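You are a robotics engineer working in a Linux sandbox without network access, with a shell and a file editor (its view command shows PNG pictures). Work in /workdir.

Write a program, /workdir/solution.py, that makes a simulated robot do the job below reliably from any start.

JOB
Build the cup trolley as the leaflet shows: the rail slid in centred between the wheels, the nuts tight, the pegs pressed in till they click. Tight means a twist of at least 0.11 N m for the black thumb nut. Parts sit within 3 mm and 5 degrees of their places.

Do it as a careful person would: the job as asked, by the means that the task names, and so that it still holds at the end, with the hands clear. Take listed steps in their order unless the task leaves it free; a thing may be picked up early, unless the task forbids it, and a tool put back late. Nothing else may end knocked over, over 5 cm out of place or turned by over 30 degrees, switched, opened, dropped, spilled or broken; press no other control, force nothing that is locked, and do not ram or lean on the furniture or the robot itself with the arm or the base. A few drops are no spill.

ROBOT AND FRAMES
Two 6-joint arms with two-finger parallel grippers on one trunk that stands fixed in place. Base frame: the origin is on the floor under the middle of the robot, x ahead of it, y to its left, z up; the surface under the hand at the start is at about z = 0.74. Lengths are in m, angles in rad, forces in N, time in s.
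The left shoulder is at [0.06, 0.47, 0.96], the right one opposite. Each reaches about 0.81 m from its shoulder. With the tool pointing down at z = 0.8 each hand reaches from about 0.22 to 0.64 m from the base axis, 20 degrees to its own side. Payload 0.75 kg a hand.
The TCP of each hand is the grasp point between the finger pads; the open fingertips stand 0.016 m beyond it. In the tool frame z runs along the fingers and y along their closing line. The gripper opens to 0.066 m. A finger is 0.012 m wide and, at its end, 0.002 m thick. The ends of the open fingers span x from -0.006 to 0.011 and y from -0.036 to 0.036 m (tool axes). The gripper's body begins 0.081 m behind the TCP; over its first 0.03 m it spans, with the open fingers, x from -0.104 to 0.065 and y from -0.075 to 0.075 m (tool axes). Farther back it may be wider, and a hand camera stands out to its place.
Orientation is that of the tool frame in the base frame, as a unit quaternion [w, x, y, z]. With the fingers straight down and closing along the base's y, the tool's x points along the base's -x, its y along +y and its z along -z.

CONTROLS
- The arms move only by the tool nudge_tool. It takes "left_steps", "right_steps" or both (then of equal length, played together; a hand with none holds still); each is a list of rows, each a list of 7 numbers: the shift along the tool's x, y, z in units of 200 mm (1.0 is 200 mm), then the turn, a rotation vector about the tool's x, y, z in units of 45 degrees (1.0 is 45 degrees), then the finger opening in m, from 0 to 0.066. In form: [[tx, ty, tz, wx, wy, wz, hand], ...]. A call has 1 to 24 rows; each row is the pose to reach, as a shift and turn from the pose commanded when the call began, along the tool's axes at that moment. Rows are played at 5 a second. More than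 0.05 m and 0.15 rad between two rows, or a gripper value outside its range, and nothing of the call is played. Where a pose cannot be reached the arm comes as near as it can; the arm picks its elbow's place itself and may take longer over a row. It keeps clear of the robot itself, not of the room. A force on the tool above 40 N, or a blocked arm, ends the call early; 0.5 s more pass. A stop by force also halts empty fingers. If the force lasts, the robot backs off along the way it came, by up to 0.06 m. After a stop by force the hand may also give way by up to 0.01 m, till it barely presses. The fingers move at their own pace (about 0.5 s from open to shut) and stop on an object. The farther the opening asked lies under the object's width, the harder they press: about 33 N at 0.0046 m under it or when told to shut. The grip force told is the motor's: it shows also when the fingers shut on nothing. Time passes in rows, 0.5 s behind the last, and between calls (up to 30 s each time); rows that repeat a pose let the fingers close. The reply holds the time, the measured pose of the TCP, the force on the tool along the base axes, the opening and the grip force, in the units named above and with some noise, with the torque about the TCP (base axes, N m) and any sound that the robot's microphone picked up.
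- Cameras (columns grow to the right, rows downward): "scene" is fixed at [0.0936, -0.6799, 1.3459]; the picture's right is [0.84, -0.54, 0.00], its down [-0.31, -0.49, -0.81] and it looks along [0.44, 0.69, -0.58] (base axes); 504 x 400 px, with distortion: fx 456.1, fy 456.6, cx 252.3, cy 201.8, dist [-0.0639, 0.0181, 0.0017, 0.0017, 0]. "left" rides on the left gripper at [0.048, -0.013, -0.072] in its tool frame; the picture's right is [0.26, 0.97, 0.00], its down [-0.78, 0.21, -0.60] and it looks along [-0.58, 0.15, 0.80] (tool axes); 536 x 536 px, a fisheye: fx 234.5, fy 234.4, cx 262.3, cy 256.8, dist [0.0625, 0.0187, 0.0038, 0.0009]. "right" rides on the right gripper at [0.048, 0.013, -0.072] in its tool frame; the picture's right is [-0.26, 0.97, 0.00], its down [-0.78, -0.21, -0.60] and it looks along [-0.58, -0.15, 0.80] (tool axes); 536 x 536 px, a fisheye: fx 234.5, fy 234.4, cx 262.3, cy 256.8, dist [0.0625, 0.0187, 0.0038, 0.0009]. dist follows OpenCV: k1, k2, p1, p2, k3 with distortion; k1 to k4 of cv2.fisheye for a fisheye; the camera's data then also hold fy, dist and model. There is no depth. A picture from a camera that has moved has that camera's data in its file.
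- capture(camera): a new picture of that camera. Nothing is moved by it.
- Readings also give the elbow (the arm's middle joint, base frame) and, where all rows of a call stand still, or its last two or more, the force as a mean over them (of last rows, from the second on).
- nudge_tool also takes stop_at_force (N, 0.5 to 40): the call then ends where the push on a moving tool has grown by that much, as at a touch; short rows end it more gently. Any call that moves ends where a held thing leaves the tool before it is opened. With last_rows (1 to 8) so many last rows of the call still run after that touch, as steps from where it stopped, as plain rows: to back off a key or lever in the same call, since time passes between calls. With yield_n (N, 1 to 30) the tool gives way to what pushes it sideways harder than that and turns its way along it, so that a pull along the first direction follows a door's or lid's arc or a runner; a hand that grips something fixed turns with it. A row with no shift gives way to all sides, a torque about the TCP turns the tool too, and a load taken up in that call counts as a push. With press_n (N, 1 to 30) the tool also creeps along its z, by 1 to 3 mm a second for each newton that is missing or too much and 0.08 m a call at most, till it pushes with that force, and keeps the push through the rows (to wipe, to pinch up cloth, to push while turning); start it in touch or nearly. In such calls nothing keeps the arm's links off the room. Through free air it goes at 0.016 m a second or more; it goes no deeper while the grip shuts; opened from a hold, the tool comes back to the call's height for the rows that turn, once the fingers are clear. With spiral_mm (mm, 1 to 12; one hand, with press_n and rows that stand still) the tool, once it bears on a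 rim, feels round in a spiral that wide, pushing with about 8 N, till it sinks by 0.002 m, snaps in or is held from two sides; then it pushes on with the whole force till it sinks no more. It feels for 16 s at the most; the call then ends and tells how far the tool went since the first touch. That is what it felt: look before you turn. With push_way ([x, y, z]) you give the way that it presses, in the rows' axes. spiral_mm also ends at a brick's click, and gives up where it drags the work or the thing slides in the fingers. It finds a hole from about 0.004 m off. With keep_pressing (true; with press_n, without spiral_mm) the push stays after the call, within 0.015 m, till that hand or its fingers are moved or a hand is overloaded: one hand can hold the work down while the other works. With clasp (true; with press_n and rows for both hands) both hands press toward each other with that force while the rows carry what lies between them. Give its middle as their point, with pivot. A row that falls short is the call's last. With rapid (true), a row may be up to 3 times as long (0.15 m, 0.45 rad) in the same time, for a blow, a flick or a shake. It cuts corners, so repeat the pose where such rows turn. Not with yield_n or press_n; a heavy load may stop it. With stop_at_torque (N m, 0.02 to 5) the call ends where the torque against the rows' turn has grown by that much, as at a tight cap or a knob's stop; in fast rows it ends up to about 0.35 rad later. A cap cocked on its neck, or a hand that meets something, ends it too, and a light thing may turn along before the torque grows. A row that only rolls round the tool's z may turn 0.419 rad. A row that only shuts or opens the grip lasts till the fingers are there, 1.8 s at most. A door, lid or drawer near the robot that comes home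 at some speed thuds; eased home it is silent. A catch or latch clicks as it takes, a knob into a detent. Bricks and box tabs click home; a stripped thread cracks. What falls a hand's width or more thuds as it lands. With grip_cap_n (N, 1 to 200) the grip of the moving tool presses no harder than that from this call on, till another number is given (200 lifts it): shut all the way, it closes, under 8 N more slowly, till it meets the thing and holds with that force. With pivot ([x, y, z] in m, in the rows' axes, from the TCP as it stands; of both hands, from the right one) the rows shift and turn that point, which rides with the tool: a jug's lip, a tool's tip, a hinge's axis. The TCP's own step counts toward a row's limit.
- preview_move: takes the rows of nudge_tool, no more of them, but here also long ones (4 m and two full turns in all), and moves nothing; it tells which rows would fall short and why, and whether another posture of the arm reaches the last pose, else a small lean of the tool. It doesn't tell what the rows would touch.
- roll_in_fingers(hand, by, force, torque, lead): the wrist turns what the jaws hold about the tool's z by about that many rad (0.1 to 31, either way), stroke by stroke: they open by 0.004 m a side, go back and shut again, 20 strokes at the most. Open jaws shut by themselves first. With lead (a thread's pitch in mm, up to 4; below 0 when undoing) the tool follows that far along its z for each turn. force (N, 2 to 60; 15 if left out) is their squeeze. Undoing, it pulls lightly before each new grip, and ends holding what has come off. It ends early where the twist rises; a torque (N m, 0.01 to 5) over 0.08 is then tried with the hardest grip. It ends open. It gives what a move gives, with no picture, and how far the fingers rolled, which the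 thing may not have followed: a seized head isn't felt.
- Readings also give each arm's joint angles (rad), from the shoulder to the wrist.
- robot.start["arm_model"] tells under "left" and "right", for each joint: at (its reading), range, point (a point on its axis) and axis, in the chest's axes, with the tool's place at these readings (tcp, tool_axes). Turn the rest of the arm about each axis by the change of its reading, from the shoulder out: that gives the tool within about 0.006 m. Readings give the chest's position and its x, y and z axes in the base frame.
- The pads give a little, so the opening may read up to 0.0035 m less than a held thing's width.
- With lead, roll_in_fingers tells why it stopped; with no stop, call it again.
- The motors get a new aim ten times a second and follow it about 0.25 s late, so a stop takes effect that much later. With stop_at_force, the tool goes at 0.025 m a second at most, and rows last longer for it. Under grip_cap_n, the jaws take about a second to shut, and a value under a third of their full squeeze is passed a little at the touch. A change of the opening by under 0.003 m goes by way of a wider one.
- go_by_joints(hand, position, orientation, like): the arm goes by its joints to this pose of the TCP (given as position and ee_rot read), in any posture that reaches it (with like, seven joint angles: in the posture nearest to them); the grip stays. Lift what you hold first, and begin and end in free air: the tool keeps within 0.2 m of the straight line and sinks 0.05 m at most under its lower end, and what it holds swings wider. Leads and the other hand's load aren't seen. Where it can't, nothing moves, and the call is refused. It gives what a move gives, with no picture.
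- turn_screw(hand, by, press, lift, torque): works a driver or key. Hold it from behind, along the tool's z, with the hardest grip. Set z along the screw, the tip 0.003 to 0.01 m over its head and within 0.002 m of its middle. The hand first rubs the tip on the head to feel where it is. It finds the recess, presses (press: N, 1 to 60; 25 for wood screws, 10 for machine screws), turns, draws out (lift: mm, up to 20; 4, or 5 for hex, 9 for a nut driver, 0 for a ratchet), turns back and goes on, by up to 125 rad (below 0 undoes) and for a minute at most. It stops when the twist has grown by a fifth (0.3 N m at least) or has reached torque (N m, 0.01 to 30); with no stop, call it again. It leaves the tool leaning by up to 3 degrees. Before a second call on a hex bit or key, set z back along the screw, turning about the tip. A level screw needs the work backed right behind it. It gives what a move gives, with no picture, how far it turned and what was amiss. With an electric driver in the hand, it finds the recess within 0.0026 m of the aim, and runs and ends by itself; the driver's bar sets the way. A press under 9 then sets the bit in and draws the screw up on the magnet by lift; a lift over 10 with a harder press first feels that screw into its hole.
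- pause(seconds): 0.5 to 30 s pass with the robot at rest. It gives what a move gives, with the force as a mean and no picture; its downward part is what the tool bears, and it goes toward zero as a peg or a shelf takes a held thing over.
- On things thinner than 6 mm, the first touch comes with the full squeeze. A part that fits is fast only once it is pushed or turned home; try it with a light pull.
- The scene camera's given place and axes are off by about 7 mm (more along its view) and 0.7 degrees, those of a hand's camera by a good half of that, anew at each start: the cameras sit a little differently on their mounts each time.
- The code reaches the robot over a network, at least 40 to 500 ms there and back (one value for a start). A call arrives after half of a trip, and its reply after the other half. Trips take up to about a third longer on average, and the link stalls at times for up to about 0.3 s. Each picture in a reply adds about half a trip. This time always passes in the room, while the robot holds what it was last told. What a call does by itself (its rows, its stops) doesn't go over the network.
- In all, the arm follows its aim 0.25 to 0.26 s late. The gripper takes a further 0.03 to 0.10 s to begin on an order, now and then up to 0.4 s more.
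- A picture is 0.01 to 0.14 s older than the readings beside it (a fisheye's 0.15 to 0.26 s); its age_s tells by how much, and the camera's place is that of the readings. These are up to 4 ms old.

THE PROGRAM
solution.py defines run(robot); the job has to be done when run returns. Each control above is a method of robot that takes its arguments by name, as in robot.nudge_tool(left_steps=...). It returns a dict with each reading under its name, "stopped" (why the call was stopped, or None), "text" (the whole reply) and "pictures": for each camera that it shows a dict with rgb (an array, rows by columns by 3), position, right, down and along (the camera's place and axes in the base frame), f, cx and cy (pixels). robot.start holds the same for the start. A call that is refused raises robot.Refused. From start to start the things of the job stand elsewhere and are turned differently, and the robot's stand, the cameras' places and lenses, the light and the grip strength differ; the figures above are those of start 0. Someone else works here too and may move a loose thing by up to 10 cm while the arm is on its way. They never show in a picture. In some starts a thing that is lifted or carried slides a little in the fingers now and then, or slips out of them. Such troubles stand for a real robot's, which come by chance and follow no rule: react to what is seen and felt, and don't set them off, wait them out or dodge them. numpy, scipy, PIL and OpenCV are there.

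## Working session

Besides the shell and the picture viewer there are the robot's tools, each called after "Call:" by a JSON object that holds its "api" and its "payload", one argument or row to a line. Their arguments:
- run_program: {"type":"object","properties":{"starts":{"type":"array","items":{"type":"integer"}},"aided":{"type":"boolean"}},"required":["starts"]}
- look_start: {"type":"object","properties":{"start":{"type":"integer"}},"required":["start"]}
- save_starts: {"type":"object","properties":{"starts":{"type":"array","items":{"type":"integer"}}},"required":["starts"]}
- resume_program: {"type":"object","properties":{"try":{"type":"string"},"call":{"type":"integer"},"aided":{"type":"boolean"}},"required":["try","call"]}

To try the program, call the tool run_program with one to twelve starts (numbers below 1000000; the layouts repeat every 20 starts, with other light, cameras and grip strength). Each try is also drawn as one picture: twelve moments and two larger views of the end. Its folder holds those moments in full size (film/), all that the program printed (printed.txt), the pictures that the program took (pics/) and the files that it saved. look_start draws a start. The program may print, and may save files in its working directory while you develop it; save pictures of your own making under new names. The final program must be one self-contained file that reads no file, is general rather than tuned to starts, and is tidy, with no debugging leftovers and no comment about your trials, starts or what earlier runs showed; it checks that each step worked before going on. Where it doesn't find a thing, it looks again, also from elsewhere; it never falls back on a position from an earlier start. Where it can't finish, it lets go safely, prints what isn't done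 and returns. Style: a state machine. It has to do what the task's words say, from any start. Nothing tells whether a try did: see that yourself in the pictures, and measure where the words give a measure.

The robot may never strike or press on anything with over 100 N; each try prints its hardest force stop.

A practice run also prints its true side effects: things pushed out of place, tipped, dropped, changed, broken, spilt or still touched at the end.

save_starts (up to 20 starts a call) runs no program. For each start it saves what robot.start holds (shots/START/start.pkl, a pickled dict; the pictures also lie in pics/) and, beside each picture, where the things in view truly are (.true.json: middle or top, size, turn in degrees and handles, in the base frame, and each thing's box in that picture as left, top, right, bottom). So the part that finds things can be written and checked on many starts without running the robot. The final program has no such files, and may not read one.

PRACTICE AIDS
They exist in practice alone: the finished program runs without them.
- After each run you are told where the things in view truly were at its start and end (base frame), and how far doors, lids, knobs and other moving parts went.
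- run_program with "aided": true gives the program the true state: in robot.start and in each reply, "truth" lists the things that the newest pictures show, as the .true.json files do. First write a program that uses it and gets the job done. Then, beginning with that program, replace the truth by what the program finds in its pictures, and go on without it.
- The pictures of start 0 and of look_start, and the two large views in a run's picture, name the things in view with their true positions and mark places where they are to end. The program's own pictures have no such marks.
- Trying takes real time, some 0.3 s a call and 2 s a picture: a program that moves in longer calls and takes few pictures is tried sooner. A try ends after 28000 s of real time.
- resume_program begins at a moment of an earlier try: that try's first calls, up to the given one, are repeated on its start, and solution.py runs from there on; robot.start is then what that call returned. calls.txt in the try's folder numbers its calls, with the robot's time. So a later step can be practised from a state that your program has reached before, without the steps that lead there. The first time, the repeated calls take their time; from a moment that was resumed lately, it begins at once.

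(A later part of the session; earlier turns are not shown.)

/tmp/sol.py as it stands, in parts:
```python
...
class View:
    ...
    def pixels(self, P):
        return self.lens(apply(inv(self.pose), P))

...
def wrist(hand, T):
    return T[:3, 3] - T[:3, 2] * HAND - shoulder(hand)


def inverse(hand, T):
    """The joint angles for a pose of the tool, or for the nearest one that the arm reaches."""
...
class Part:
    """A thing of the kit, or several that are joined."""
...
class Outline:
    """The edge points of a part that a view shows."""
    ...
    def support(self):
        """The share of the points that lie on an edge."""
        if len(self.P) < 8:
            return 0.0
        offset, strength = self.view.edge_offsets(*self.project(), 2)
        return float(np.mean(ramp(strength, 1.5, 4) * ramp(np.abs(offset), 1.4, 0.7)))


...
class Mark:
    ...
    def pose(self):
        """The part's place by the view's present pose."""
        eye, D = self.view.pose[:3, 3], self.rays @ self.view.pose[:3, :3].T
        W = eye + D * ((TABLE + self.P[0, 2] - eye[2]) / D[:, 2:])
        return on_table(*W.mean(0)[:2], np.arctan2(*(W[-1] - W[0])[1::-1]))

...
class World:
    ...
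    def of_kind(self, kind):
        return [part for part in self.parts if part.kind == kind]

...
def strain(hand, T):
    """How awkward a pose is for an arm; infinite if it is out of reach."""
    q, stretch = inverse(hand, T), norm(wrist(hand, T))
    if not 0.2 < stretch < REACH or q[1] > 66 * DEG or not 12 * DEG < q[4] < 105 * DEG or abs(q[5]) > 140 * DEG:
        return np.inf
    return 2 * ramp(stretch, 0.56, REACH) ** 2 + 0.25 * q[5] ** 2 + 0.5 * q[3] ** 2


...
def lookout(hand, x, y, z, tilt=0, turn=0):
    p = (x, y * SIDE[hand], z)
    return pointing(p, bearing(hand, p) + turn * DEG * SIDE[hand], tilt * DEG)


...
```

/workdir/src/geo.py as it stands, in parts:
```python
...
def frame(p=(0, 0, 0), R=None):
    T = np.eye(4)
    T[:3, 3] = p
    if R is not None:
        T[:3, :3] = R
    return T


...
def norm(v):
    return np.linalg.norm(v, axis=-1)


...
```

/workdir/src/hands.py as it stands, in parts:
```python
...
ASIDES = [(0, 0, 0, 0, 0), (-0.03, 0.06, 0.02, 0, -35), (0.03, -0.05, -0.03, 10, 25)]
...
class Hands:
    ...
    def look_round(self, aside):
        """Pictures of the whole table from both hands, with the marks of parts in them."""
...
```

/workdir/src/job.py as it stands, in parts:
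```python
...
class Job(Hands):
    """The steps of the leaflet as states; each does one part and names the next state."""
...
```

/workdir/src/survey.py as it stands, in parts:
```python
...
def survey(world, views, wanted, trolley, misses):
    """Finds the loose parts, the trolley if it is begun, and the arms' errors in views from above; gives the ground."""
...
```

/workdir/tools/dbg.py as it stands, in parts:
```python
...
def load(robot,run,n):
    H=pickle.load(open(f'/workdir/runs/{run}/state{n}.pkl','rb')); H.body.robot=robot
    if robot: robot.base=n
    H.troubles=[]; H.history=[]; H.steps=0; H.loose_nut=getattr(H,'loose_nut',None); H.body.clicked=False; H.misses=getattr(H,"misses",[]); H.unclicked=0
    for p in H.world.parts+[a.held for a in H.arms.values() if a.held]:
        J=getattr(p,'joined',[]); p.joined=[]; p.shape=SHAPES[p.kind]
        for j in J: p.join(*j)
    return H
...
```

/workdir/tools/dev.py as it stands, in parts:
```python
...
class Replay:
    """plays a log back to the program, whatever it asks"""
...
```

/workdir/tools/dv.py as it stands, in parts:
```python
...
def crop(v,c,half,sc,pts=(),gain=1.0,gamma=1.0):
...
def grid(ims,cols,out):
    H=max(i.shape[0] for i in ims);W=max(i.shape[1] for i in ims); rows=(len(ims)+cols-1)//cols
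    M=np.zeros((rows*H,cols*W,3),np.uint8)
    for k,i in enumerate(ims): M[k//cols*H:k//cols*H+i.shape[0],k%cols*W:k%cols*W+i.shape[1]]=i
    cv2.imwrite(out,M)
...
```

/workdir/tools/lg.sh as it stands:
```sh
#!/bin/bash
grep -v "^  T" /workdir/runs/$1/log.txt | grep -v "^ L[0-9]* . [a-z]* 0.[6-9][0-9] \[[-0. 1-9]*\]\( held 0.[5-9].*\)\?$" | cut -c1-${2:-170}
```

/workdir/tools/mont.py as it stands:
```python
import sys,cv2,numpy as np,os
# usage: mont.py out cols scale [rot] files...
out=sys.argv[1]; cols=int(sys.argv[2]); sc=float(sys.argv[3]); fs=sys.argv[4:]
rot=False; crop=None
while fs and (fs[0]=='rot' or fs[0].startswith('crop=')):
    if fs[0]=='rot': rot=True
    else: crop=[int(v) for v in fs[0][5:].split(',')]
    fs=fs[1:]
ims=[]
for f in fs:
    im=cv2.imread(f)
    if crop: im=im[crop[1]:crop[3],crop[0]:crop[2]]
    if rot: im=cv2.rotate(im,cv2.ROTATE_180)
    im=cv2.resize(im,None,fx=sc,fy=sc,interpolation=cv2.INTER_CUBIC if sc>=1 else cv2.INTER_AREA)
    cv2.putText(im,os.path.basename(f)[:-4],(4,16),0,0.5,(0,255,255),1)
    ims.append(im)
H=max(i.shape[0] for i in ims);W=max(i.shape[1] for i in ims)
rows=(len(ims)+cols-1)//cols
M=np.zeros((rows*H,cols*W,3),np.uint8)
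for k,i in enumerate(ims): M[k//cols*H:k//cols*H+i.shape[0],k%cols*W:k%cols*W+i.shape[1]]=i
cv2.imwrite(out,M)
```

Call:
{"api": "run_program", "payload": {
  "starts": [30,31,32,33,34,35,36,37],
  "aided": true
}}

```text
start 30: the program ran to its end; ended at 1501 s after 668 calls; force stops 0; side effects: none; picture: runs/027_start30/film.png
truly, at the start (base frame, m): black axle plate middle [0.523, -0.121, 0.768], turned -120.0 degrees; aluminium spacer middle [0.369, 0.047, 0.744], turned 145.0 degrees; white rail wheel middle [0.383, -0.171, 0.748], turned -86.0 degrees; aluminium spacer middle [0.424, -0.338, 0.744], turned -172.0 degrees; white rail wheel middle [0.453, -0.277, 0.748], turned -85.0 degrees; aluminium spacer middle [0.562, -0.377, 0.744], turned 106.0 degrees; white rail wheel middle [0.458, -0.395, 0.748], turned -73.0 degrees; aluminium spacer middle [0.466, -0.449, 0.744], turned -104.0 degrees; white rail wheel middle [0.556, -0.292, 0.748], turned -57.0 degrees; slotted aluminium rail middle [0.309, -0.371, 0.75], turned -113.0 degrees; blue trolley deck middle [0.519, 0.101, 0.752], turned -87.0 degrees; cork cup pad middle [0.286, -0.202, 0.748], turned -103.0 degrees; black thumb nut middle [0.353, 0.112, 0.747], turned -120.0 degrees; black thumb nut middle [0.418, 0.12, 0.747], turned -74.0 degrees; black thumb nut middle [0.361, -0.057, 0.747], turned 173.0 degrees; black thumb nut middle [0.391, -0.109, 0.747], turned -74.0 degrees
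truly, at the end (base frame, m): black axle plate middle [0.359, -0.052, 0.768], turned -45.0 degrees; aluminium spacer middle [0.302, -0.031, 0.756], turned -138.0 degrees; white rail wheel middle [0.301, -0.031, 0.769], turned -54.0 degrees; white rail wheel middle [0.38, -0.11, 0.769], turned -32.0 degrees; slotted aluminium rail middle [0.359, -0.052, 0.768], turned -45.0 degrees; blue trolley deck middle [0.36, -0.052, 0.79], turned -45.0 degrees; cork cup pad middle [0.36, -0.052, 0.799], turned -96.0 degrees; black thumb nut middle [0.417, -0.074, 0.797], turned 39.0 degrees; black thumb nut middle [0.38, -0.11, 0.797], turned -2.0 degrees; black thumb nut middle [0.338, 0.006, 0.797], turned -86.0 degrees; black thumb nut middle [0.301, -0.031, 0.797], turned 29.0 degrees; yellow cup peg middle [0.32, -0.042, 0.81], turned -65.0 degrees; yellow cup peg middle [0.37, -0.092, 0.811], turned -68.0 degrees; yellow cup peg middle [0.389, -0.024, 0.81], turned -124.0 degrees; cracked chamber middle [0.302, 0.455, 0.764], turned -90.0 degrees; chrome chamber top middle [0.307, 0.365, 0.747], turned -90.0 degrees
done ['spacers'] cpu 100 wall 2438

start 31: the program ran to its end; ended at 1374 s after 678 calls; force stops 0; side effects: none; picture: runs/027_start31/film.png
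truly, at the start (base frame, m): black axle plate middle [0.429, 0.026, 0.768], turned -173.0 degrees; aluminium spacer middle [0.317, 0.101, 0.744], turned -87.0 degrees; white rail wheel middle [0.5, -0.123, 0.748], turned -78.0 degrees; aluminium spacer middle [0.372, -0.208, 0.744], turned -110.0 degrees; white rail wheel middle [0.436, -0.209, 0.748], turned -79.0 degrees; aluminium spacer middle [0.547, -0.041, 0.744], turned -177.0 degrees; white rail wheel middle [0.506, -0.299, 0.748], turned -128.0 degrees; aluminium spacer middle [0.566, -0.086, 0.744], turned 41.0 degrees; white rail wheel middle [0.559, -0.22, 0.748], turned -108.0 degrees; slotted aluminium rail middle [0.306, -0.216, 0.75], turned -94.0 degrees; blue trolley deck middle [0.539, 0.26, 0.752], turned -93.0 degrees; cork cup pad middle [0.402, -0.122, 0.748], turned -86.0 degrees; black thumb nut middle [0.443, 0.334, 0.747], turned -134.0 degrees; black thumb nut middle [0.529, 0.127, 0.747], turned -124.0 degrees; black thumb nut middle [0.359, 0.115, 0.747], turned 55.0 degrees; black thumb nut middle [0.428, 0.148, 0.747], turned -31.0 degrees
truly, at the end (base frame, m): black axle plate middle [0.309, 0.035, 0.768], turned -95.0 degrees; aluminium spacer middle [0.329, -0.023, 0.756], turned -172.0 degrees; white rail wheel middle [0.278, -0.018, 0.769], turned -93.0 degrees; aluminium spacer middle [0.278, -0.018, 0.756], turned 62.0 degrees; white rail wheel middle [0.329, -0.023, 0.769], turned -159.0 degrees; slotted aluminium rail middle [0.309, 0.037, 0.768], turned -95.0 degrees; blue trolley deck middle [0.309, 0.035, 0.79], turned -95.0 degrees; cork cup pad middle [0.309, 0.036, 0.799], turned -60.0 degrees; black thumb nut middle [0.288, 0.093, 0.797], turned -70.0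 degrees; black thumb nut middle [0.329, -0.023, 0.797], turned -53.0 degrees; black thumb nut middle [0.278, -0.018, 0.797], turned 151.0 degrees; black thumb nut middle [0.34, 0.088, 0.797], turned 46.0 degrees; yellow cup peg middle [0.291, 0.072, 0.81], turned -76.0 degrees; yellow cup peg middle [0.285, 0.001, 0.81], turned -110.0 degrees; yellow cup peg middle [0.349, 0.031, 0.81], turned -7.0 degrees; new red seal middle [0.412, 0.435, 0.747], turned -90.0 degrees
done ['wheels'] cpu 100 wall 2341

start 32: the program ran to its end; ended at 1304 s after 732 calls; force stops 0; side effects: none; picture: runs/027_start32/film.png
truly, at the start (base frame, m): black axle plate middle [0.473, -0.045, 0.768], turned -156.0 degrees; aluminium spacer middle [0.499, -0.306, 0.744], turned 170.0 degrees; white rail wheel middle [0.471, -0.17, 0.748], turned -97.0 degrees; aluminium spacer middle [0.508, -0.369, 0.744], turned 84.0 degrees; white rail wheel middle [0.471, -0.229, 0.748], turned -96.0 degrees; aluminium spacer middle [0.356, -0.069, 0.744], turned -85.0 degrees; white rail wheel middle [0.549, -0.322, 0.748], turned -106.0 degrees; aluminium spacer middle [0.557, -0.273, 0.744], turned 65.0 degrees; white rail wheel middle [0.553, -0.169, 0.748], turned -75.0 degrees; slotted aluminium rail middle [0.386, -0.272, 0.75], turned -74.0 degrees; blue trolley deck middle [0.511, 0.173, 0.752], turned -90.0 degrees; cork cup pad middle [0.291, -0.048, 0.748], turned -167.0 degrees; black thumb nut middle [0.406, 0.294, 0.747], turned -128.0 degrees; black thumb nut middle [0.423, 0.247, 0.747], turned 168.0 degrees; black thumb nut middle [0.463, 0.056, 0.747], turned -55.0 degrees; black thumb nut middle [0.392, 0.054, 0.747], turned -105.0 degrees
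truly, at the end (base frame, m): black axle plate middle [0.297, 0.033, 0.768], turned 115.0 degrees; aluminium spacer middle [0.297, 0.094, 0.756], turned -157.0 degrees; white rail wheel middle [0.297, 0.095, 0.769], turned -112.0 degrees; aluminium spacer middle [0.297, -0.029, 0.756], turned 122.0 degrees; white rail wheel middle [0.297, -0.029, 0.769], turned -74.0 degrees; aluminium spacer middle [0.25, 0.072, 0.756], turned -65.0 degrees; white rail wheel middle [0.25, 0.073, 0.769], turned -56.0 degrees; white rail wheel middle [0.344, -0.007, 0.769], turned -110.0 degrees; slotted aluminium rail middle [0.297, 0.032, 0.768], turned -65.0 degrees; blue trolley deck middle [0.297, 0.032, 0.79], turned -65.0 degrees; cork cup pad middle [0.297, 0.033, 0.799], turned -156.0 degrees; black thumb nut middle [0.297, -0.029, 0.797], turned -77.0 degrees; black thumb nut middle [0.25, 0.073, 0.797], turned -120.0 degrees; black thumb nut middle [0.344, -0.007, 0.797], turned 13.0 degrees; black thumb nut middle [0.297, 0.094, 0.797], turned -19.0 degrees; yellow cup peg middle [0.264, 0.056, 0.81], turned -100.0 degrees
done [] cpu 99 wall 2406

start 33: the program ran to its end; ended at 625 s after 243 calls; force stops 0; side effects: none; picture: runs/027_start33/film.png
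truly, at the start (base frame, m): black axle plate middle [0.483, -0.122, 0.768], turned -91.0 degrees; aluminium spacer middle [0.409, -0.238, 0.744], turned 144.0 degrees; white rail wheel middle [0.596, -0.184, 0.748], turned -113.0 degrees; aluminium spacer middle [0.283, -0.19, 0.744], turned -143.0 degrees; white rail wheel middle [0.531, -0.261, 0.748], turned -105.0 degrees; aluminium spacer middle [0.345, -0.449, 0.744], turned 90.0 degrees; white rail wheel middle [0.484, -0.403, 0.748], turned -60.0 degrees; aluminium spacer middle [0.415, -0.313, 0.744], turned -137.0 degrees; white rail wheel middle [0.507, -0.32, 0.748], turned -81.0 degrees; slotted aluminium rail middle [0.355, -0.298, 0.75], turned -88.0 degrees; blue trolley deck middle [0.567, 0.159, 0.752], turned 14.0 degrees; cork cup pad middle [0.336, 0.244, 0.748], turned -69.0 degrees; black thumb nut middle [0.358, 0.114, 0.747], turned -81.0 degrees; black thumb nut middle [0.546, -0.006, 0.747], turned -83.0 degrees; black thumb nut middle [0.441, 0.057, 0.747], turned -80.0 degrees; black thumb nut middle [0.378, -0.121, 0.747], turned -65.0 degrees
truly, at the end (base frame, m): black axle plate middle [0.483, -0.122, 0.768], turned -91.0 degrees; aluminium spacer middle [0.409, -0.238, 0.744], turned 144.0 degrees; white rail wheel middle [0.596, -0.184, 0.748], turned -113.0 degrees; aluminium spacer middle [0.283, -0.19, 0.744], turned -143.0 degrees; white rail wheel middle [0.531, -0.261, 0.748], turned -105.0 degrees; aluminium spacer middle [0.345, -0.449, 0.744], turned 90.0 degrees; white rail wheel middle [0.484, -0.403, 0.748], turned -60.0 degrees; aluminium spacer middle [0.415, -0.313, 0.744], turned -137.0 degrees; white rail wheel middle [0.507, -0.32, 0.748], turned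 -81.0 degrees; slotted aluminium rail middle [0.355, -0.298, 0.75], turned -88.0 degrees; blue trolley deck middle [0.567, 0.159, 0.752], turned 14.0 degrees; cork cup pad middle [0.336, 0.244, 0.748], turned -69.0 degrees; black thumb nut middle [0.358, 0.114, 0.747], turned -81.0 degrees; black thumb nut middle [0.546, -0.006, 0.747], turned -83.0 degrees; black thumb nut middle [0.441, 0.057, 0.747], turned -80.0 degrees; black thumb nut middle [0.378, -0.121, 0.747], turned -65.0 degrees
recover ['survey', 'survey', 'survey', 'survey', 'survey', 'survey'] cpu 193 wall 778

start 34: the program ran to its end; ended at 494 s after 203 calls; force stops 0; side effects: none; picture: runs/027_start34/film.png
truly, at the start (base frame, m): black axle plate middle [0.477, -0.096, 0.768], turned -98.0 degrees; aluminium spacer middle [0.491, 0.031, 0.744], turned 118.0 degrees; white rail wheel middle [0.666, -0.081, 0.748], turned -69.0 degrees; aluminium spacer middle [0.599, -0.31, 0.744], turned 157.0 degrees; white rail wheel middle [0.504, -0.245, 0.748], turned -56.0 degrees; aluminium spacer middle [0.599, 0.051, 0.744], turned 39.0 degrees; white rail wheel middle [0.693, -0.287, 0.748], turned -89.0 degrees; aluminium spacer middle [0.616, -0.072, 0.744], turned -167.0 degrees; white rail wheel middle [0.615, -0.161, 0.748], turned -69.0 degrees; slotted aluminium rail middle [0.359, -0.229, 0.75], turned -98.0 degrees; blue trolley deck middle [0.617, 0.197, 0.752], turned -124.0 degrees; cork cup pad middle [0.418, 0.08, 0.748], turned -106.0 degrees; black thumb nut middle [0.424, 0.165, 0.747], turned 173.0 degrees; black thumb nut middle [0.455, 0.236, 0.747], turned -62.0 degrees; black thumb nut middle [0.556, 0.031, 0.747], turned 90.0 degrees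; black thumb nut middle [0.366, -0.016, 0.747], turned 67.0 degrees
truly, at the end (base frame, m): black axle plate middle [0.404, -0.013, 0.768], turned -71.0 degrees; aluminium spacer middle [0.41, 0.048, 0.756], turned 107.0 degrees; white rail wheel middle [0.666, -0.081, 0.748], turned -69.0 degrees; aluminium spacer middle [0.361, 0.031, 0.756], turned -159.0 degrees; white rail wheel middle [0.504, -0.245, 0.748], turned -56.0 degrees; aluminium spacer middle [0.397, -0.075, 0.756], turned 23.0 degrees; white rail wheel middle [0.693, -0.287, 0.748], turned -89.0 degrees; aluminium spacer middle [0.658, 0.0, 0.744], turned -166.0 degrees; white rail wheel middle [0.615, -0.161, 0.748], turned -69.0 degrees; slotted aluminium rail middle [0.359, -0.229, 0.75], turned -98.0 degrees; blue trolley deck middle [0.617, 0.197, 0.752], turned -124.0 degrees; cork cup pad middle [0.478, 0.121, 0.748], turned -90.0 degrees; black thumb nut middle [0.424, 0.165, 0.747], turned 173.0 degrees; black thumb nut middle [0.455, 0.236, 0.747], turned -62.0 degrees; black thumb nut middle [0.556, 0.031, 0.747], turned 90.0 degrees; black thumb nut middle [0.42, -0.32, 0.747], turned 37.0 degrees
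recover ['spacers', 'spacers', 'spacers', 'spacers', 'spacers', 'spacers'] cpu 114 wall 617

start 35: the program ran to its end; ended at 1450 s after 675 calls; force stops 0; side effects: none; picture: runs/027_start35/film.png
truly, at the start (base frame, m): black axle plate middle [0.589, -0.073, 0.768], turned 99.0 degrees; aluminium spacer middle [0.303, -0.005, 0.744], turned -170.0 degrees; white rail wheel middle [0.493, -0.126, 0.748], turned 49.0 degrees; aluminium spacer middle [0.554, -0.363, 0.744], turned -45.0 degrees; white rail wheel middle [0.453, -0.337, 0.748], turned -109.0 degrees; aluminium spacer middle [0.547, -0.435, 0.744], turned 33.0 degrees; white rail wheel middle [0.543, -0.3, 0.748], turned -102.0 degrees; aluminium spacer middle [0.31, -0.092, 0.744], turned -129.0 degrees; white rail wheel middle [0.58, -0.227, 0.748], turned -64.0 degrees; slotted aluminium rail middle [0.355, -0.246, 0.75], turned -118.0 degrees; blue trolley deck middle [0.575, 0.2, 0.752], turned -172.0 degrees; cork cup pad middle [0.371, -0.057, 0.748], turned -175.0 degrees; black thumb nut middle [0.523, 0.077, 0.747], turned -121.0 degrees; black thumb nut middle [0.386, 0.081, 0.747], turned -91.0 degrees; black thumb nut middle [0.444, 0.139, 0.747], turned -126.0 degrees; black thumb nut middle [0.5, 0.007, 0.747], turned -128.0 degrees
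truly, at the end (base frame, m): black axle plate middle [0.355, -0.009, 0.768], turned 116.0 degrees; aluminium spacer middle [0.307, 0.03, 0.756], turned -167.0 degrees; white rail wheel middle [0.357, -0.071, 0.769], turned 161.0 degrees; white rail wheel middle [0.403, -0.048, 0.769], turned 134.0 degrees; white rail wheel middle [0.307, 0.029, 0.769], turned -57.0 degrees; slotted aluminium rail middle [0.355, -0.01, 0.768], turned -64.0 degrees; blue trolley deck middle [0.356, -0.009, 0.79], turned 116.0 degrees; cork cup pad middle [0.32, -0.179, 0.748], turned 141.0 degrees; black thumb nut middle [0.357, -0.071, 0.797], turned -56.0 degrees; black thumb nut middle [0.353, 0.052, 0.797], turned -42.0 degrees; black thumb nut middle [0.307, 0.03, 0.797], turned -56.0 degrees; cracked chamber middle [0.352, 0.505, 0.764], turned -90.0 degrees; chrome chamber top middle [0.357, 0.415, 0.747], turned -90.0 degrees; trolley leaflet middle [0.766, -0.096, 0.873], turned -88.0 degrees; new red seal middle [0.412, 0.335, 0.747], turned -90.0 degrees; perished brown seal middle [0.352, 0.595, 0.747], turned -90.0 degrees
recover ['set_plate', 'nuts', 'nuts', 'nuts', 'nuts', 'survey'] cpu 181 wall 2182

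start 36: the program ran to its end; ended at 1412 s after 721 calls; force stops 1, the hardest at 40 N; side effects: none; picture: runs/027_start36/film.png
truly, at the start (base frame, m): black axle plate middle [0.45, 0.016, 0.768], turned -41.0 degrees; aluminium spacer middle [0.478, -0.195, 0.744], turned 30.0 degrees; white rail wheel middle [0.46, -0.112, 0.748], turned -105.0 degrees; aluminium spacer middle [0.486, -0.28, 0.744], turned -103.0 degrees; white rail wheel middle [0.413, -0.226, 0.748], turned -84.0 degrees; aluminium spacer middle [0.44, -0.16, 0.744], turned 88.0 degrees; white rail wheel middle [0.554, -0.27, 0.748], turned -84.0 degrees; aluminium spacer middle [0.395, -0.145, 0.744], turned 60.0 degrees; white rail wheel middle [0.546, -0.147, 0.748], turned -64.0 degrees; slotted aluminium rail middle [0.294, -0.087, 0.75], turned -69.0 degrees; blue trolley deck middle [0.516, 0.202, 0.752], turned -87.0 degrees; cork cup pad middle [0.375, 0.351, 0.748], turned -17.0 degrees; black thumb nut middle [0.376, 0.237, 0.747], turned -77.0 degrees; black thumb nut middle [0.387, 0.276, 0.747], turned 92.0 degrees; black thumb nut middle [0.355, 0.167, 0.747], turned -88.0 degrees; black thumb nut middle [0.415, 0.144, 0.747], turned -111.0 degrees
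truly, at the end (base frame, m): black axle plate middle [0.321, 0.05, 0.768], turned -54.0 degrees; aluminium spacer middle [0.333, -0.011, 0.756], turned 52.0 degrees; white rail wheel middle [0.375, 0.019, 0.769], turned -164.0 degrees; white rail wheel middle [0.333, -0.011, 0.769], turned -9.0 degrees; aluminium spacer middle [0.268, 0.08, 0.756], turned 83.0 degrees; white rail wheel middle [0.268, 0.08, 0.769], turned -9.0 degrees; slotted aluminium rail middle [0.321, 0.05, 0.768], turned -54.0 degrees; blue trolley deck middle [0.322, 0.049, 0.79], turned -54.0 degrees; cork cup pad middle [0.322, 0.049, 0.799], turned -30.0 degrees; black thumb nut middle [0.333, -0.011, 0.797], turned 6.0 degrees; black thumb nut middle [0.31, 0.11, 0.797], turned -160.0 degrees; black thumb nut middle [0.375, 0.019, 0.797], turned 70.0 degrees; black thumb nut middle [0.268, 0.08, 0.797], turned -31.0 degrees; yellow cup peg middle [0.284, 0.066, 0.811], turned -89.0 degrees; yellow cup peg middle [0.326, 0.008, 0.81], turned -65.0 degrees; yellow cup peg middle [0.355, 0.073, 0.81], turned 35.0 degrees
done ['centre_rail'] cpu 100 wall 2524

start 37: the program ran to its end; ended at 1496 s after 768 calls; force stops 0; side effects: none; picture: runs/027_start37/film.png
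truly, at the start (base frame, m): black axle plate middle [0.438, -0.264, 0.768], turned -93.0 degrees; aluminium spacer middle [0.41, -0.38, 0.744], turned 55.0 degrees; white rail wheel middle [0.568, -0.143, 0.748], turned -124.0 degrees; aluminium spacer middle [0.422, -0.127, 0.744], turned -145.0 degrees; white rail wheel middle [0.482, -0.138, 0.748], turned -92.0 degrees; aluminium spacer middle [0.516, -0.303, 0.744], turned -151.0 degrees; white rail wheel middle [0.623, -0.345, 0.748], turned -104.0 degrees; aluminium spacer middle [0.502, -0.405, 0.744], turned 159.0 degrees; white rail wheel middle [0.53, -0.242, 0.748], turned -93.0 degrees; slotted aluminium rail middle [0.31, -0.312, 0.75], turned -83.0 degrees; blue trolley deck middle [0.563, 0.035, 0.752], turned -124.0 degrees; cork cup pad middle [0.355, -0.068, 0.748], turned 171.0 degrees; black thumb nut middle [0.439, 0.248, 0.747], turned -112.0 degrees; black thumb nut middle [0.445, 0.163, 0.747], turned -20.0 degrees; black thumb nut middle [0.425, 0.085, 0.747], turned -94.0 degrees; black thumb nut middle [0.422, -0.01, 0.747], turned -80.0 degrees
truly, at the end (base frame, m): black axle plate middle [0.331, -0.077, 0.768], turned -77.0 degrees; white rail wheel middle [0.318, -0.137, 0.769], turned -104.0 degrees; white rail wheel middle [0.369, -0.126, 0.769], turned 148.0 degrees; aluminium spacer middle [0.318, -0.137, 0.756], turned -154.0 degrees; slotted aluminium rail middle [0.331, -0.077, 0.768], turned -77.0 degrees; blue trolley deck middle [0.33, -0.077, 0.79], turned -77.0 degrees; cork cup pad middle [0.33, -0.078, 0.799], turned 163.0 degrees; black thumb nut middle [0.343, -0.017, 0.797], turned -32.0 degrees; black thumb nut middle [0.293, -0.028, 0.797], turned 54.0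 degrees; black thumb nut middle [0.368, -0.126, 0.797], turned -27.0 degrees; black thumb nut middle [0.318, -0.137, 0.797], turned 24.0 degrees; yellow cup peg middle [0.302, -0.047, 0.81], turned -64.0 degrees; yellow cup peg middle [0.318, -0.116, 0.81], turned -73.0 degrees; yellow cup peg middle [0.37, -0.068, 0.811], turned -149.0 degrees; cracked chamber middle [0.352, 0.505, 0.764], turned -90.0 degrees; chrome chamber top middle [0.357, 0.415, 0.747], turned -90.0 degrees
done ['deck'] cpu 105 wall 2570
```

```bash
cd /workdir; cat > tools/tb.sh <<'E'
#!/bin/bash
# troubles of a run with context
for d in /workdir/runs/$1*; do echo "#### $d"; grep -E -B${2:-3} -A${3:-0} "^[a-z_]+: |^missing|STOPPED|Traceback|hunt|lost track" $d/log.txt | grep -v "^  T\|^--" | cut -c1-${4:-150}; done
E
chmod +x tools/tb.sh; for s in 30 31 36 37; do tools/tb.sh 027_start$s 4; done; head -12 runs/027_start33/log.txt | cut -c1-150
```

```text
#### /workdir/runs/027_start30
== 53 spacers t 132
 take spacer [ 418.1 -342.4] right cost 2.6 tilt 0 head 2
 L56 r spacer 0.00 [ 12. -12.   0.]
spacers: the spacer isn't where it was
#### /workdir/runs/027_start31
   peg 0.75
   peg 0.71
   peg 0.00
missing ['peg']
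== 138 wheels t 320
 take wheel [ 437.4 -209.2] right cost 1.3 tilt 10 head 0
 L140 r wheel 0.00 [12.   8.4 -0. ]
wheels: the wheel isn't where it was
#### /workdir/runs/027_start36
   peg 0.77
   peg 0.00
   peg 0.00
missing ['peg']
 L235 r plate 0.72 [-0.   0.2  0.1]
   rail 0.81 -1.4
 L243 r plate 0.71 [-0. -0. -0.]
   rail 0.65 -1.4
centre_rail: the rail doesn't stay in the middle
 L546 l nut 1.00 [-0.   0.4  0. ]
   at [-0.5 -0.2 -0.2]
 L549 l nut 0.68 [ 0.4 -0.5 -0. ]
 L553 l plate 0.85 [-0.4  0.8 -0.3] held 0.96 [ 0.5 -0.3 -0.4 -0.  -0.   0. ] w18.5
STOPPED 554 stopped in row 5 (left hand): the force on the tool passed its limit at 40 N (the readings are from after the stop); the commanded pose is
#### /workdir/runs/027_start37
 take deck [565.6  38.1] left cost 6.5 tilt 31 head -23
 L260 l deck 0.70 [-2.2 -0.8  0.3]
   at [ 0.7 -0.7 -0.2]
 L263 l deck 0.60 [ 0.2  1.5 -0.4]
   lost track [ 0.3 48.6  9.4  6.1 -5.4 -2.8]
 L265 l held 0.76 [-0.5  0.2  0.4 -0.3  0.2 -0.4] w39.2 T plate[345,-79,28]y-71t0 rail[345,-79,28]y-71t0 deck[555,42,22]y-124t3
STOPPED 266 stopped in row 3 (left hand): the arm was blocked; the commanded pose is now the measured one
deck: the arm was stopped on its way
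== 489 nuts t 989
 take nut [423.8  -9. ] right cost 3.6 tilt 0 head -9
 L493 r nut 0.97 [-0.4 -0.   0. ]
   lost track [ -1.6  14.7 -41.5  -1.4  30.1   4.3]
   peg 0.91
   peg 0.91
   peg 0.85
missing ['pad']
   peg 0.98
   peg 0.98
   peg 0.96
missing ['pad']
survey: the hand doesn't reach so far
== 43 recover t 101
== 43 survey t 101
   peg 0.87
```

```bash
cd /workdir; cat tools/sv2.py | head -30; cat > tools/sv4.py <<'E'
import sys; sys.path.insert(0,'/workdir/tools')
from dbg import *
import hands, job
def first_views(run):
    R=Replay(run); H=Job(R); views=H.look_round(ASIDES[0]); return H,views,R
if __name__=='__main__':
    H,views,R=first_views(sys.argv[1]); kind=sys.argv[2]
    for v in views: print(v.hand,[(round(m.score,2),(m.pose()[:2,3]*1e3).round()) for m in v.marks if m.kind==kind])
    survey(H.world,views,COUNT,[],[]); print([(p.kind,(p.xy*1e3).round().tolist(),round(getattr(p,'worth',0),2)) for p in H.world.parts])
    p=np.array([float(sys.argv[3]),float(sys.argv[4]),0.755])
    grid([crop(v,v.pixels(p),60,2.5,[],gamma=0.8) for v in views[4:]],4,'/workdir/v/a.png')
E
python3 tools/sv4.py 027_start33 pad 0.336 0.244
```

```text
from sv import *
from survey import *
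import os
def prep(s):
    f=f'/workdir/v/sv{s}.pkl'; W=World(); V=load(s,W)
    cache=pickle.load(open(f,'rb')) if os.path.exists(f) else {}
    for h in SIDE:
        VV=[v for v in V if v.hand==h]
        if h not in cache: cache[h]=fit_mount(VV,nominal_mount(h))
        W.arms[h].mount=cache[h]
    for k,v in enumerate(V):
        v.mask_hand(W.arms[v.hand].mount,OPEN); W.locate(v); v.colours,base=colours(v)
        if k not in cache:
            P=Plan(v); cache[k]=[(kind,sc,pose) for kind in LOOKS for sc,pose in P.find(kind,LIKELY)]
        v.marks=[Mark(v,*m) for m in cache[k]]
    pickle.dump(cache,open(f,'wb'))
    return W,[V[k] for k in (3,2,1,0,4,5,6,7)]
if __name__=='__main__':
  for s in [int(a) for a in sys.argv[1:]] or STARTS:
    W,V=prep(s); T=truth(s); t=time.time(); g=survey(W,V); print('start',s,'tape',np.round(g.tape,3),round(time.time()-t,1),*[a.errors/DEG for a in W.arms.values()])
    for kind in LOOKS:
        out=[]
        for p in sorted(W.of_kind(kind),key=lambda p:-p.worth):
            d=min([(c[:2]-p.xy for k,c,_ in T if k==kind)][0],key=norm,default=np.zeros(2))*1e3
            out.append(f'{p.worth:.2f}'+(f'({d[0]:.1f},{d[1]:.1f})' if norm(d)<15 else f'[X {p.xy[0]:.2f},{p.xy[1]:.2f}]'))
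        print('   ',kind,*out)
right []
right []
right []
right [(0.62, array([352., -59.]))]
left [(0.99, array([350., 244.]))]
left []
left []
left [(0.97, array([334., 248.]))]
   peg 0.91
   peg 0.91
   peg 0.85
[('nut', [376.0, -121.0], 1.0), ('nut', [439.0, 58.0], 1.0), ('nut', [544.0, -6.0], 0.99), ('spacer', [407.0, -238.0], 0.97), ('spacer', [413.0, -314.0], 0.98), ('spacer', [281.0, -190.0], 0.94), ('wheel', [506.0, -321.0], 0.96), ('wheel', [529.0, -262.0], 0.96), ('wheel', [596.0, -185.0], 0.93), ('plate', [481.0, -122.0], 0.82), ('holder', [364.0, -26.0], 0.77), ('wheel', [483.0, -405.0], 0.96), ('deck', [565.0, 159.0], 0.9), ('spacer', [343.0, -451.0], 0.53), ('rail', [353.0, -298.0], 0.6), ('nut', [356.0, 115.0], 1.0), ('peg', [350.0, 3.0], 0), ('peg', [379.0, -54.0], 0), ('peg', [364.0, -26.0], 0)]
```

View /workdir/v/a.png

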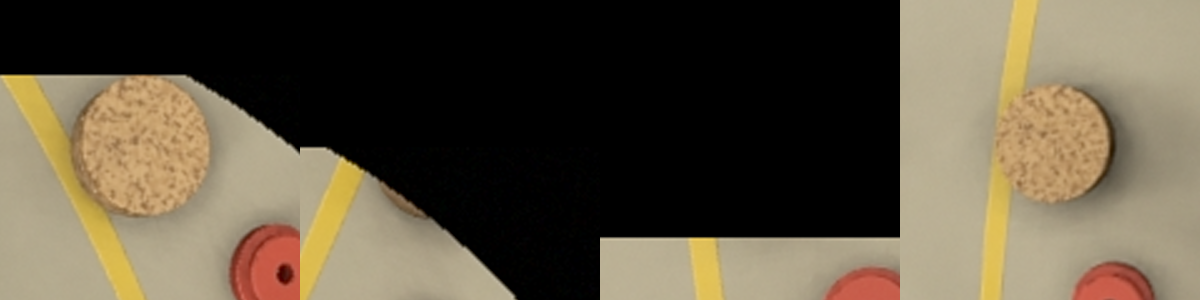

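```bash
cd /workdir; ls shots | head -30 | tr '\n' ' '; python3 - <<'E'
import sys; sys.path.insert(0,'/workdir/tools')
from sv4 import *
H,views,R=first_views('027_start33'); g=survey(H.world,views,COUNT,[],[]); print(g.tape,g.ours(np.array([0.336,0.244])))
cv2.imwrite('/workdir/v/a.png',np.hstack([views[7].rgb[...,::-1],views[5].rgb[...,::-1]]))
import json,glob
for s in range(20):
    T={}
    for f in glob.glob(f'/workdir/shots/{s}/pics/*.true.json'):
        d=json.load(open(f)); d=d if isinstance(d,list) else d.get('things',d)
        for t in d: T[(t['name'],round(t['centre'][0],2),round(t['centre'][1],2))]=t['centre']
    ours=[(c[1],n[0]) for n,c in T.items() if NAME.get(n[0])]; other=[(c[1],n[0]) for n,c in T.items() if not NAME.get(n[0]) and 'leaflet' not in n[0]]
    print(s,max(ours),min(other,default=None), 'xmax',max((c[0],n[0]) for n,c in T.items() if NAME.get(n[0])))
print({n[0] for n in T})
E
```

```text
0 1 10 11 12 13 14 15 16 17 18 19 2 3 4 5 6 7 8 9    peg 0.91
   peg 0.91
   peg 0.85
(np.float64(0.21600000000000003), np.float64(2.7755575615628914e-16)) -0.027999999999999997
0 (0.347, 'black thumb nut') None xmax (0.624, 'white rail wheel')
1 (0.206, 'black thumb nut') None xmax (0.601, 'white rail wheel')
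2 (0.303, 'cork cup pad') None xmax (0.662, 'aluminium spacer')
3 (0.272, 'blue trolley deck') None xmax (0.543, 'white rail wheel')
4 (0.178, 'black thumb nut') None xmax (0.634, 'aluminium spacer')
5 (0.294, 'black thumb nut') None xmax (0.566, 'white rail wheel')
6 (0.175, 'black thumb nut') None xmax (0.62, 'white rail wheel')
7 (0.341, 'black thumb nut') None xmax (0.609, 'white rail wheel')
8 (0.219, 'black thumb nut') None xmax (0.671, 'white rail wheel')
9 (0.297, 'black thumb nut') None xmax (0.585, 'white rail wheel')
10 (0.12, 'black thumb nut') None xmax (0.562, 'aluminium spacer')
11 (0.334, 'black thumb nut') None xmax (0.566, 'aluminium spacer')
12 (0.294, 'black thumb nut') None xmax (0.557, 'aluminium spacer')
13 (0.244, 'cork cup pad') None xmax (0.596, 'white rail wheel')
14 (0.236, 'black thumb nut') None xmax (0.693, 'white rail wheel')
15 (0.2, 'blue trolley deck') None xmax (0.589, 'black axle plate')
16 (0.351, 'cork cup pad') None xmax (0.554, 'white rail wheel')
17 (0.248, 'black thumb nut') None xmax (0.623, 'white rail wheel')
18 (0.285, 'black thumb nut') None xmax (0.552, 'white rail wheel')
19 (0.198, 'blue trolley deck') None xmax (0.578, 'aluminium spacer')
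{'cork cup pad', 'aluminium spacer', 'white rail wheel', 'black axle plate', 'blue trolley deck', 'slotted aluminium rail', 'black thumb nut'}[ WARN:0@15.403] global loadsave.cpp:1063 imwrite_ Unsupported depth image for selected encoder is fallbacked to CV_8U.
```

View /workdir/v/a.png

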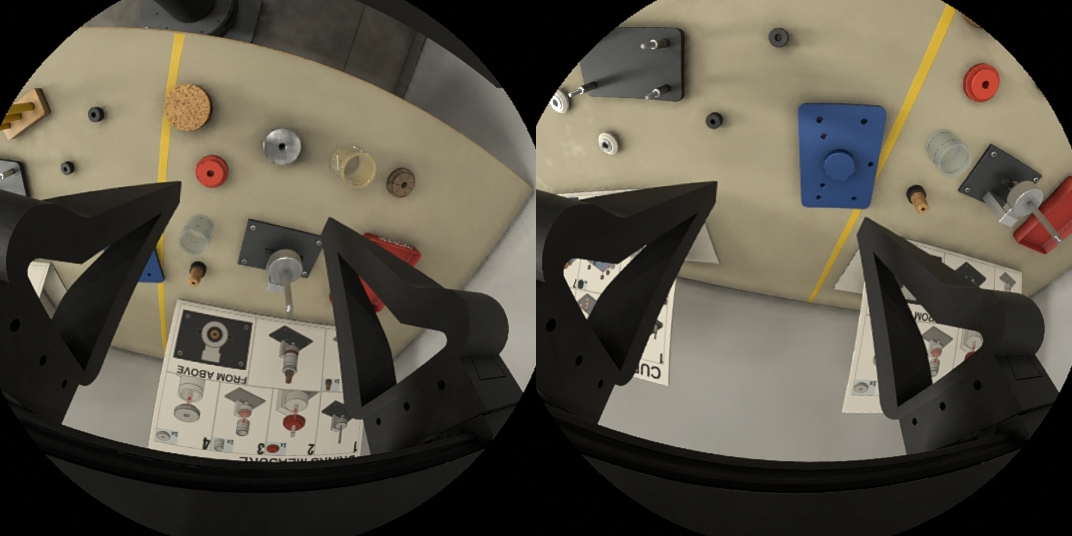

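```bash
cd /workdir; python3 - <<'E' | grep -v "^   peg"
import sys; sys.path.insert(0,'/workdir/tools')
from sv4 import *
for a in ASIDES: print([round(float(strain('left',lookout('left',*np.add(p,a)))),1) for p in LOOKOUTS],[round(float(norm(wrist('left',lookout('left',*np.add(p,a))))),2) for p in LOOKOUTS], [(inverse('left',lookout('left',*np.add(p,a)))[3:]/DEG).round() for p in LOOKOUTS])
for run in ('027_start31','027_start36'):
    H,views,R=first_views(run); g=survey(H.world,views,COUNT,[],[]); h=H.world.of_kind('holder')[0]; print(h.xy,h.worth)
    pegs=[Part('peg',h.pose@frame((x,0,0))) for x in (-0.032,0,0.032,-0.016,0.016)]
    for p in pegs: print([(len(o.P),round(o.support(),2)) for o in (Outline(v,p,pegs[:3]) for v in views) if len(o.P)])
E
tools/lg.sh 027_start34 130 | grep -v "^   peg" | tail -42
```

```text
[0.0, 0.0, 0.4, 0.0] [0.39, 0.52, 0.57, 0.52] [array([  0.,  72., -20.]), array([ 0., 78., -0.]), array([  9.,  79., -39.]), array([ 0., 77., -0.])]
[0.0, 0.1, 0.0, 0.1] [0.36, 0.49, 0.51, 0.47] [array([ 0., 75., 15.]), array([-3., 77., 37.]), array([ 0., 68., -0.]), array([-3., 75., 37.])]
[0.2, 0.1, inf, 0.1] [0.39, 0.52, 0.61, 0.54] [array([  9.,  60., -53.]), array([  8.,  66., -30.]), array([ 23.,  95., -63.]), array([  7.,  67., -30.])]
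[0.3 0.2] 0.7955237584948381
[(52, 0.75), (50, 0.92)]
[(52, 0.71), (50, 0.92)]
[(50, 0.81)]
[(43, 0.29), (38, 0.06)]
[(5, 0.0), (40, 0.08)]
[0.3 0.2] 0.554971306862954
[(23, 0.87), (46, 0.77)]
[(50, 0.77)]
[(50, 0.79)]
[(7, 0.0), (39, 0.41)]
[(41, 0.27)]
   sunk 7.0 [-1.4  2.5]
   sunk 5.2 [-0.6  0.7]
   down [-1.   1.6  0.7]
   seat 0.91 [-0.4  0.4  0.1]
== 92 spacers t 203
 take spacer [599.1  51.5] left cost 9.6 tilt 31 head -3
   at [-0.6  0.2  1. ]
   sunk 8.6 [-1.5  1.2]
   sunk 0.6 [ 1.  -0.9]
   sunk 7.9 [-1.  0.]
   down [-1.4  0.2  1.3]
   seat 0.99 [-0.3  0.1  0.1]
== 109 spacers t 240
 take spacer [616.7 -71.4] right cost 9.2 tilt 31 head -5
 L112 r spacer 0.00 [12.  -1.2  0. ]
spacers: the spacer isn't where it was
== 112 recover t 251
== 114 survey t 255
== 131 set_plate t 289
== 131 spacers t 289
spacers: no way to bring the spacer
== 131 recover t 289
== 131 survey t 289
== 149 set_plate t 340
== 149 spacers t 340
spacers: no way to bring the spacer
== 149 recover t 340
== 149 survey t 340
== 167 set_plate t 391
== 167 spacers t 391
spacers: no way to bring the spacer
== 167 recover t 391
== 167 survey t 391
== 185 set_plate t 442
== 185 spacers t 442
spacers: no way to bring the spacer
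== 185 recover t 442
== 185 survey t 442
== 203 set_plate t 494
== 203 spacers t 494
spacers: no way to bring the spacer
== 203 recover t 494
```

```bash
cd /workdir; tools/tb.sh 027_start35 7 2 140 | grep -v "^   peg"
```

```text
#### /workdir/runs/027_start35
== 73 set_plate t 164
 take plate [591.8 -77.8] right cost 26.8 tilt 18 head 2
 L76 r plate 0.83 [0.  0.1 0. ]
   at [-1.1 -0.4  0. ]
 L79 r plate 0.90 [0.1 0.3 0. ]
 L83 r plate 0.00 [ 6.4  0.8 -4.2]
set_plate: the plate isn't where it was put
== 83 recover t 184
== 85 survey t 188
missing ['plate']
   nut 0.95 [-0.2  0.1  0.2] [ 0.1 -0.6 -1. ] 0.27 turned 38.6
 L558 r plate 0.76 [-0.4  0.1 -0.3]
   nut 0.95 [-0.1  0.1  0.1] [-0.6 -0.3 -1.1] 0.29 turned 38.9
== 564 nuts t 1150
 take nut [389.5  78.9] right cost 32.7 tilt 18 head -5
 L567 r nut 0.00 [0. 0. 0.]
nuts: the nut isn't where it was
== 567 recover t 1159
== 586 nuts t 1197
 take nut [389.2  78.6] right cost 34.7 tilt 18 head -5
 L589 r nut 0.00 [0. 0. 0.]
nuts: the nut isn't where it was
== 589 recover t 1218
== 608 nuts t 1256
 take nut [389.2  78.9] right cost 33.7 tilt 18 head -5
 L611 r nut 0.00 [0. 0. 0.]
nuts: the nut isn't where it was
== 611 recover t 1278
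== 630 nuts t 1316
 take nut [389.   79.2] right cost 33.8 tilt 18 head -5
 L633 r nut 0.00 [0. 0. 0.]
nuts: the nut isn't where it was
== 633 recover t 1338
== 635 survey t 1342
missing ['nut']
missing ['nut']
survey: the hand doesn't reach so far
== 675 recover t 1450
```

```bash
cd /workdir; sed -n '/== 73 set_plate/,/spacers t/p' runs/027_start35/log.txt | grep -v "^   peg" | cut -c1-200 | head -40; python3 tools/mont.py v/a.png 3 0.5 runs/027_start35/o_76.png runs/027_start35/o_83.png runs/027_start35/o_567.png; sed -n '/^== 564/,/^== 586/p' runs/027_start35/log.txt | cut -c1-250 | head
```

```text
== 73 set_plate t 164
  T plate[589,-73,28]y99t0
 take plate [591.8 -77.8] right cost 26.8 tilt 18 head 2
 L76 r plate 0.83 [0.  0.1 0. ]
   at [-1.1 -0.4  0. ]
 L79 r plate 0.90 [0.1 0.3 0. ]
 L83 r plate 0.00 [ 6.4  0.8 -4.2]
set_plate: the plate isn't where it was put
== 83 recover t 184
  T plate[545,-69,28]y72t0
== 85 survey t 188
  T plate[545,-69,28]y72t0
missing ['plate']
== 120 set_plate t 273
  T plate[545,-69,28]y72t0
 take plate [547.8 -74.3] right cost 1.2 tilt 10 head 32
 L123 r plate 0.82 [ 0.2 -0.  -0.2]
   at [ 0.1 -0.1 -0.9]
 L128 r plate 0.82 [ 0.1 -0.2  0.1]
 L132 r plate 0.79 [-0.9  1.5 -0.6]
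== 132 set_plate t 316
  T plate[360,-17,28]y120t0
== 132 spacers t 316
== 564 nuts t 1150
  T plate[355,-9,28]y116t0 spacer[307,30,16]y-167t0 wheel[357,-71,29]y161t0 spacer[353,52,16]y-3t0 wheel[403,-48,29]y134t0 spacer[357,-71,16]y74t0 wheel[307,29,29]y-57t0 spacer[403,-48,16]y-141t0 wheel[354,52,29]y-48t0 rail[355,-10,28]y-64t0 deck[356
 take nut [389.5  78.9] right cost 32.7 tilt 18 head -5
 L567 r nut 0.00 [0. 0. 0.]
nuts: the nut isn't where it was
== 567 recover t 1159
  T plate[355,-9,28]y116t0 spacer[307,30,16]y-167t0 wheel[357,-71,29]y161t0 spacer[353,52,16]y-3t0 wheel[403,-48,29]y134t0 spacer[357,-71,16]y74t0 wheel[307,29,29]y-57t0 spacer[403,-48,16]y-141t0 wheel[354,52,29]y-48t0 rail[355,-10,28]y-64t0 deck[356
== 569 survey t 1163
  T plate[355,-9,28]y116t0 spacer[307,30,16]y-167t0 wheel[357,-71,29]y161t0 spacer[353,52,16]y-3t0 wheel[403,-48,29]y134t0 spacer[357,-71,16]y74t0 wheel[307,29,29]y-57t0 spacer[403,-48,16]y-141t0 wheel[354,52,29]y-48t0 rail[355,-10,28]y-64t0 deck[356
   peg 0.71
```

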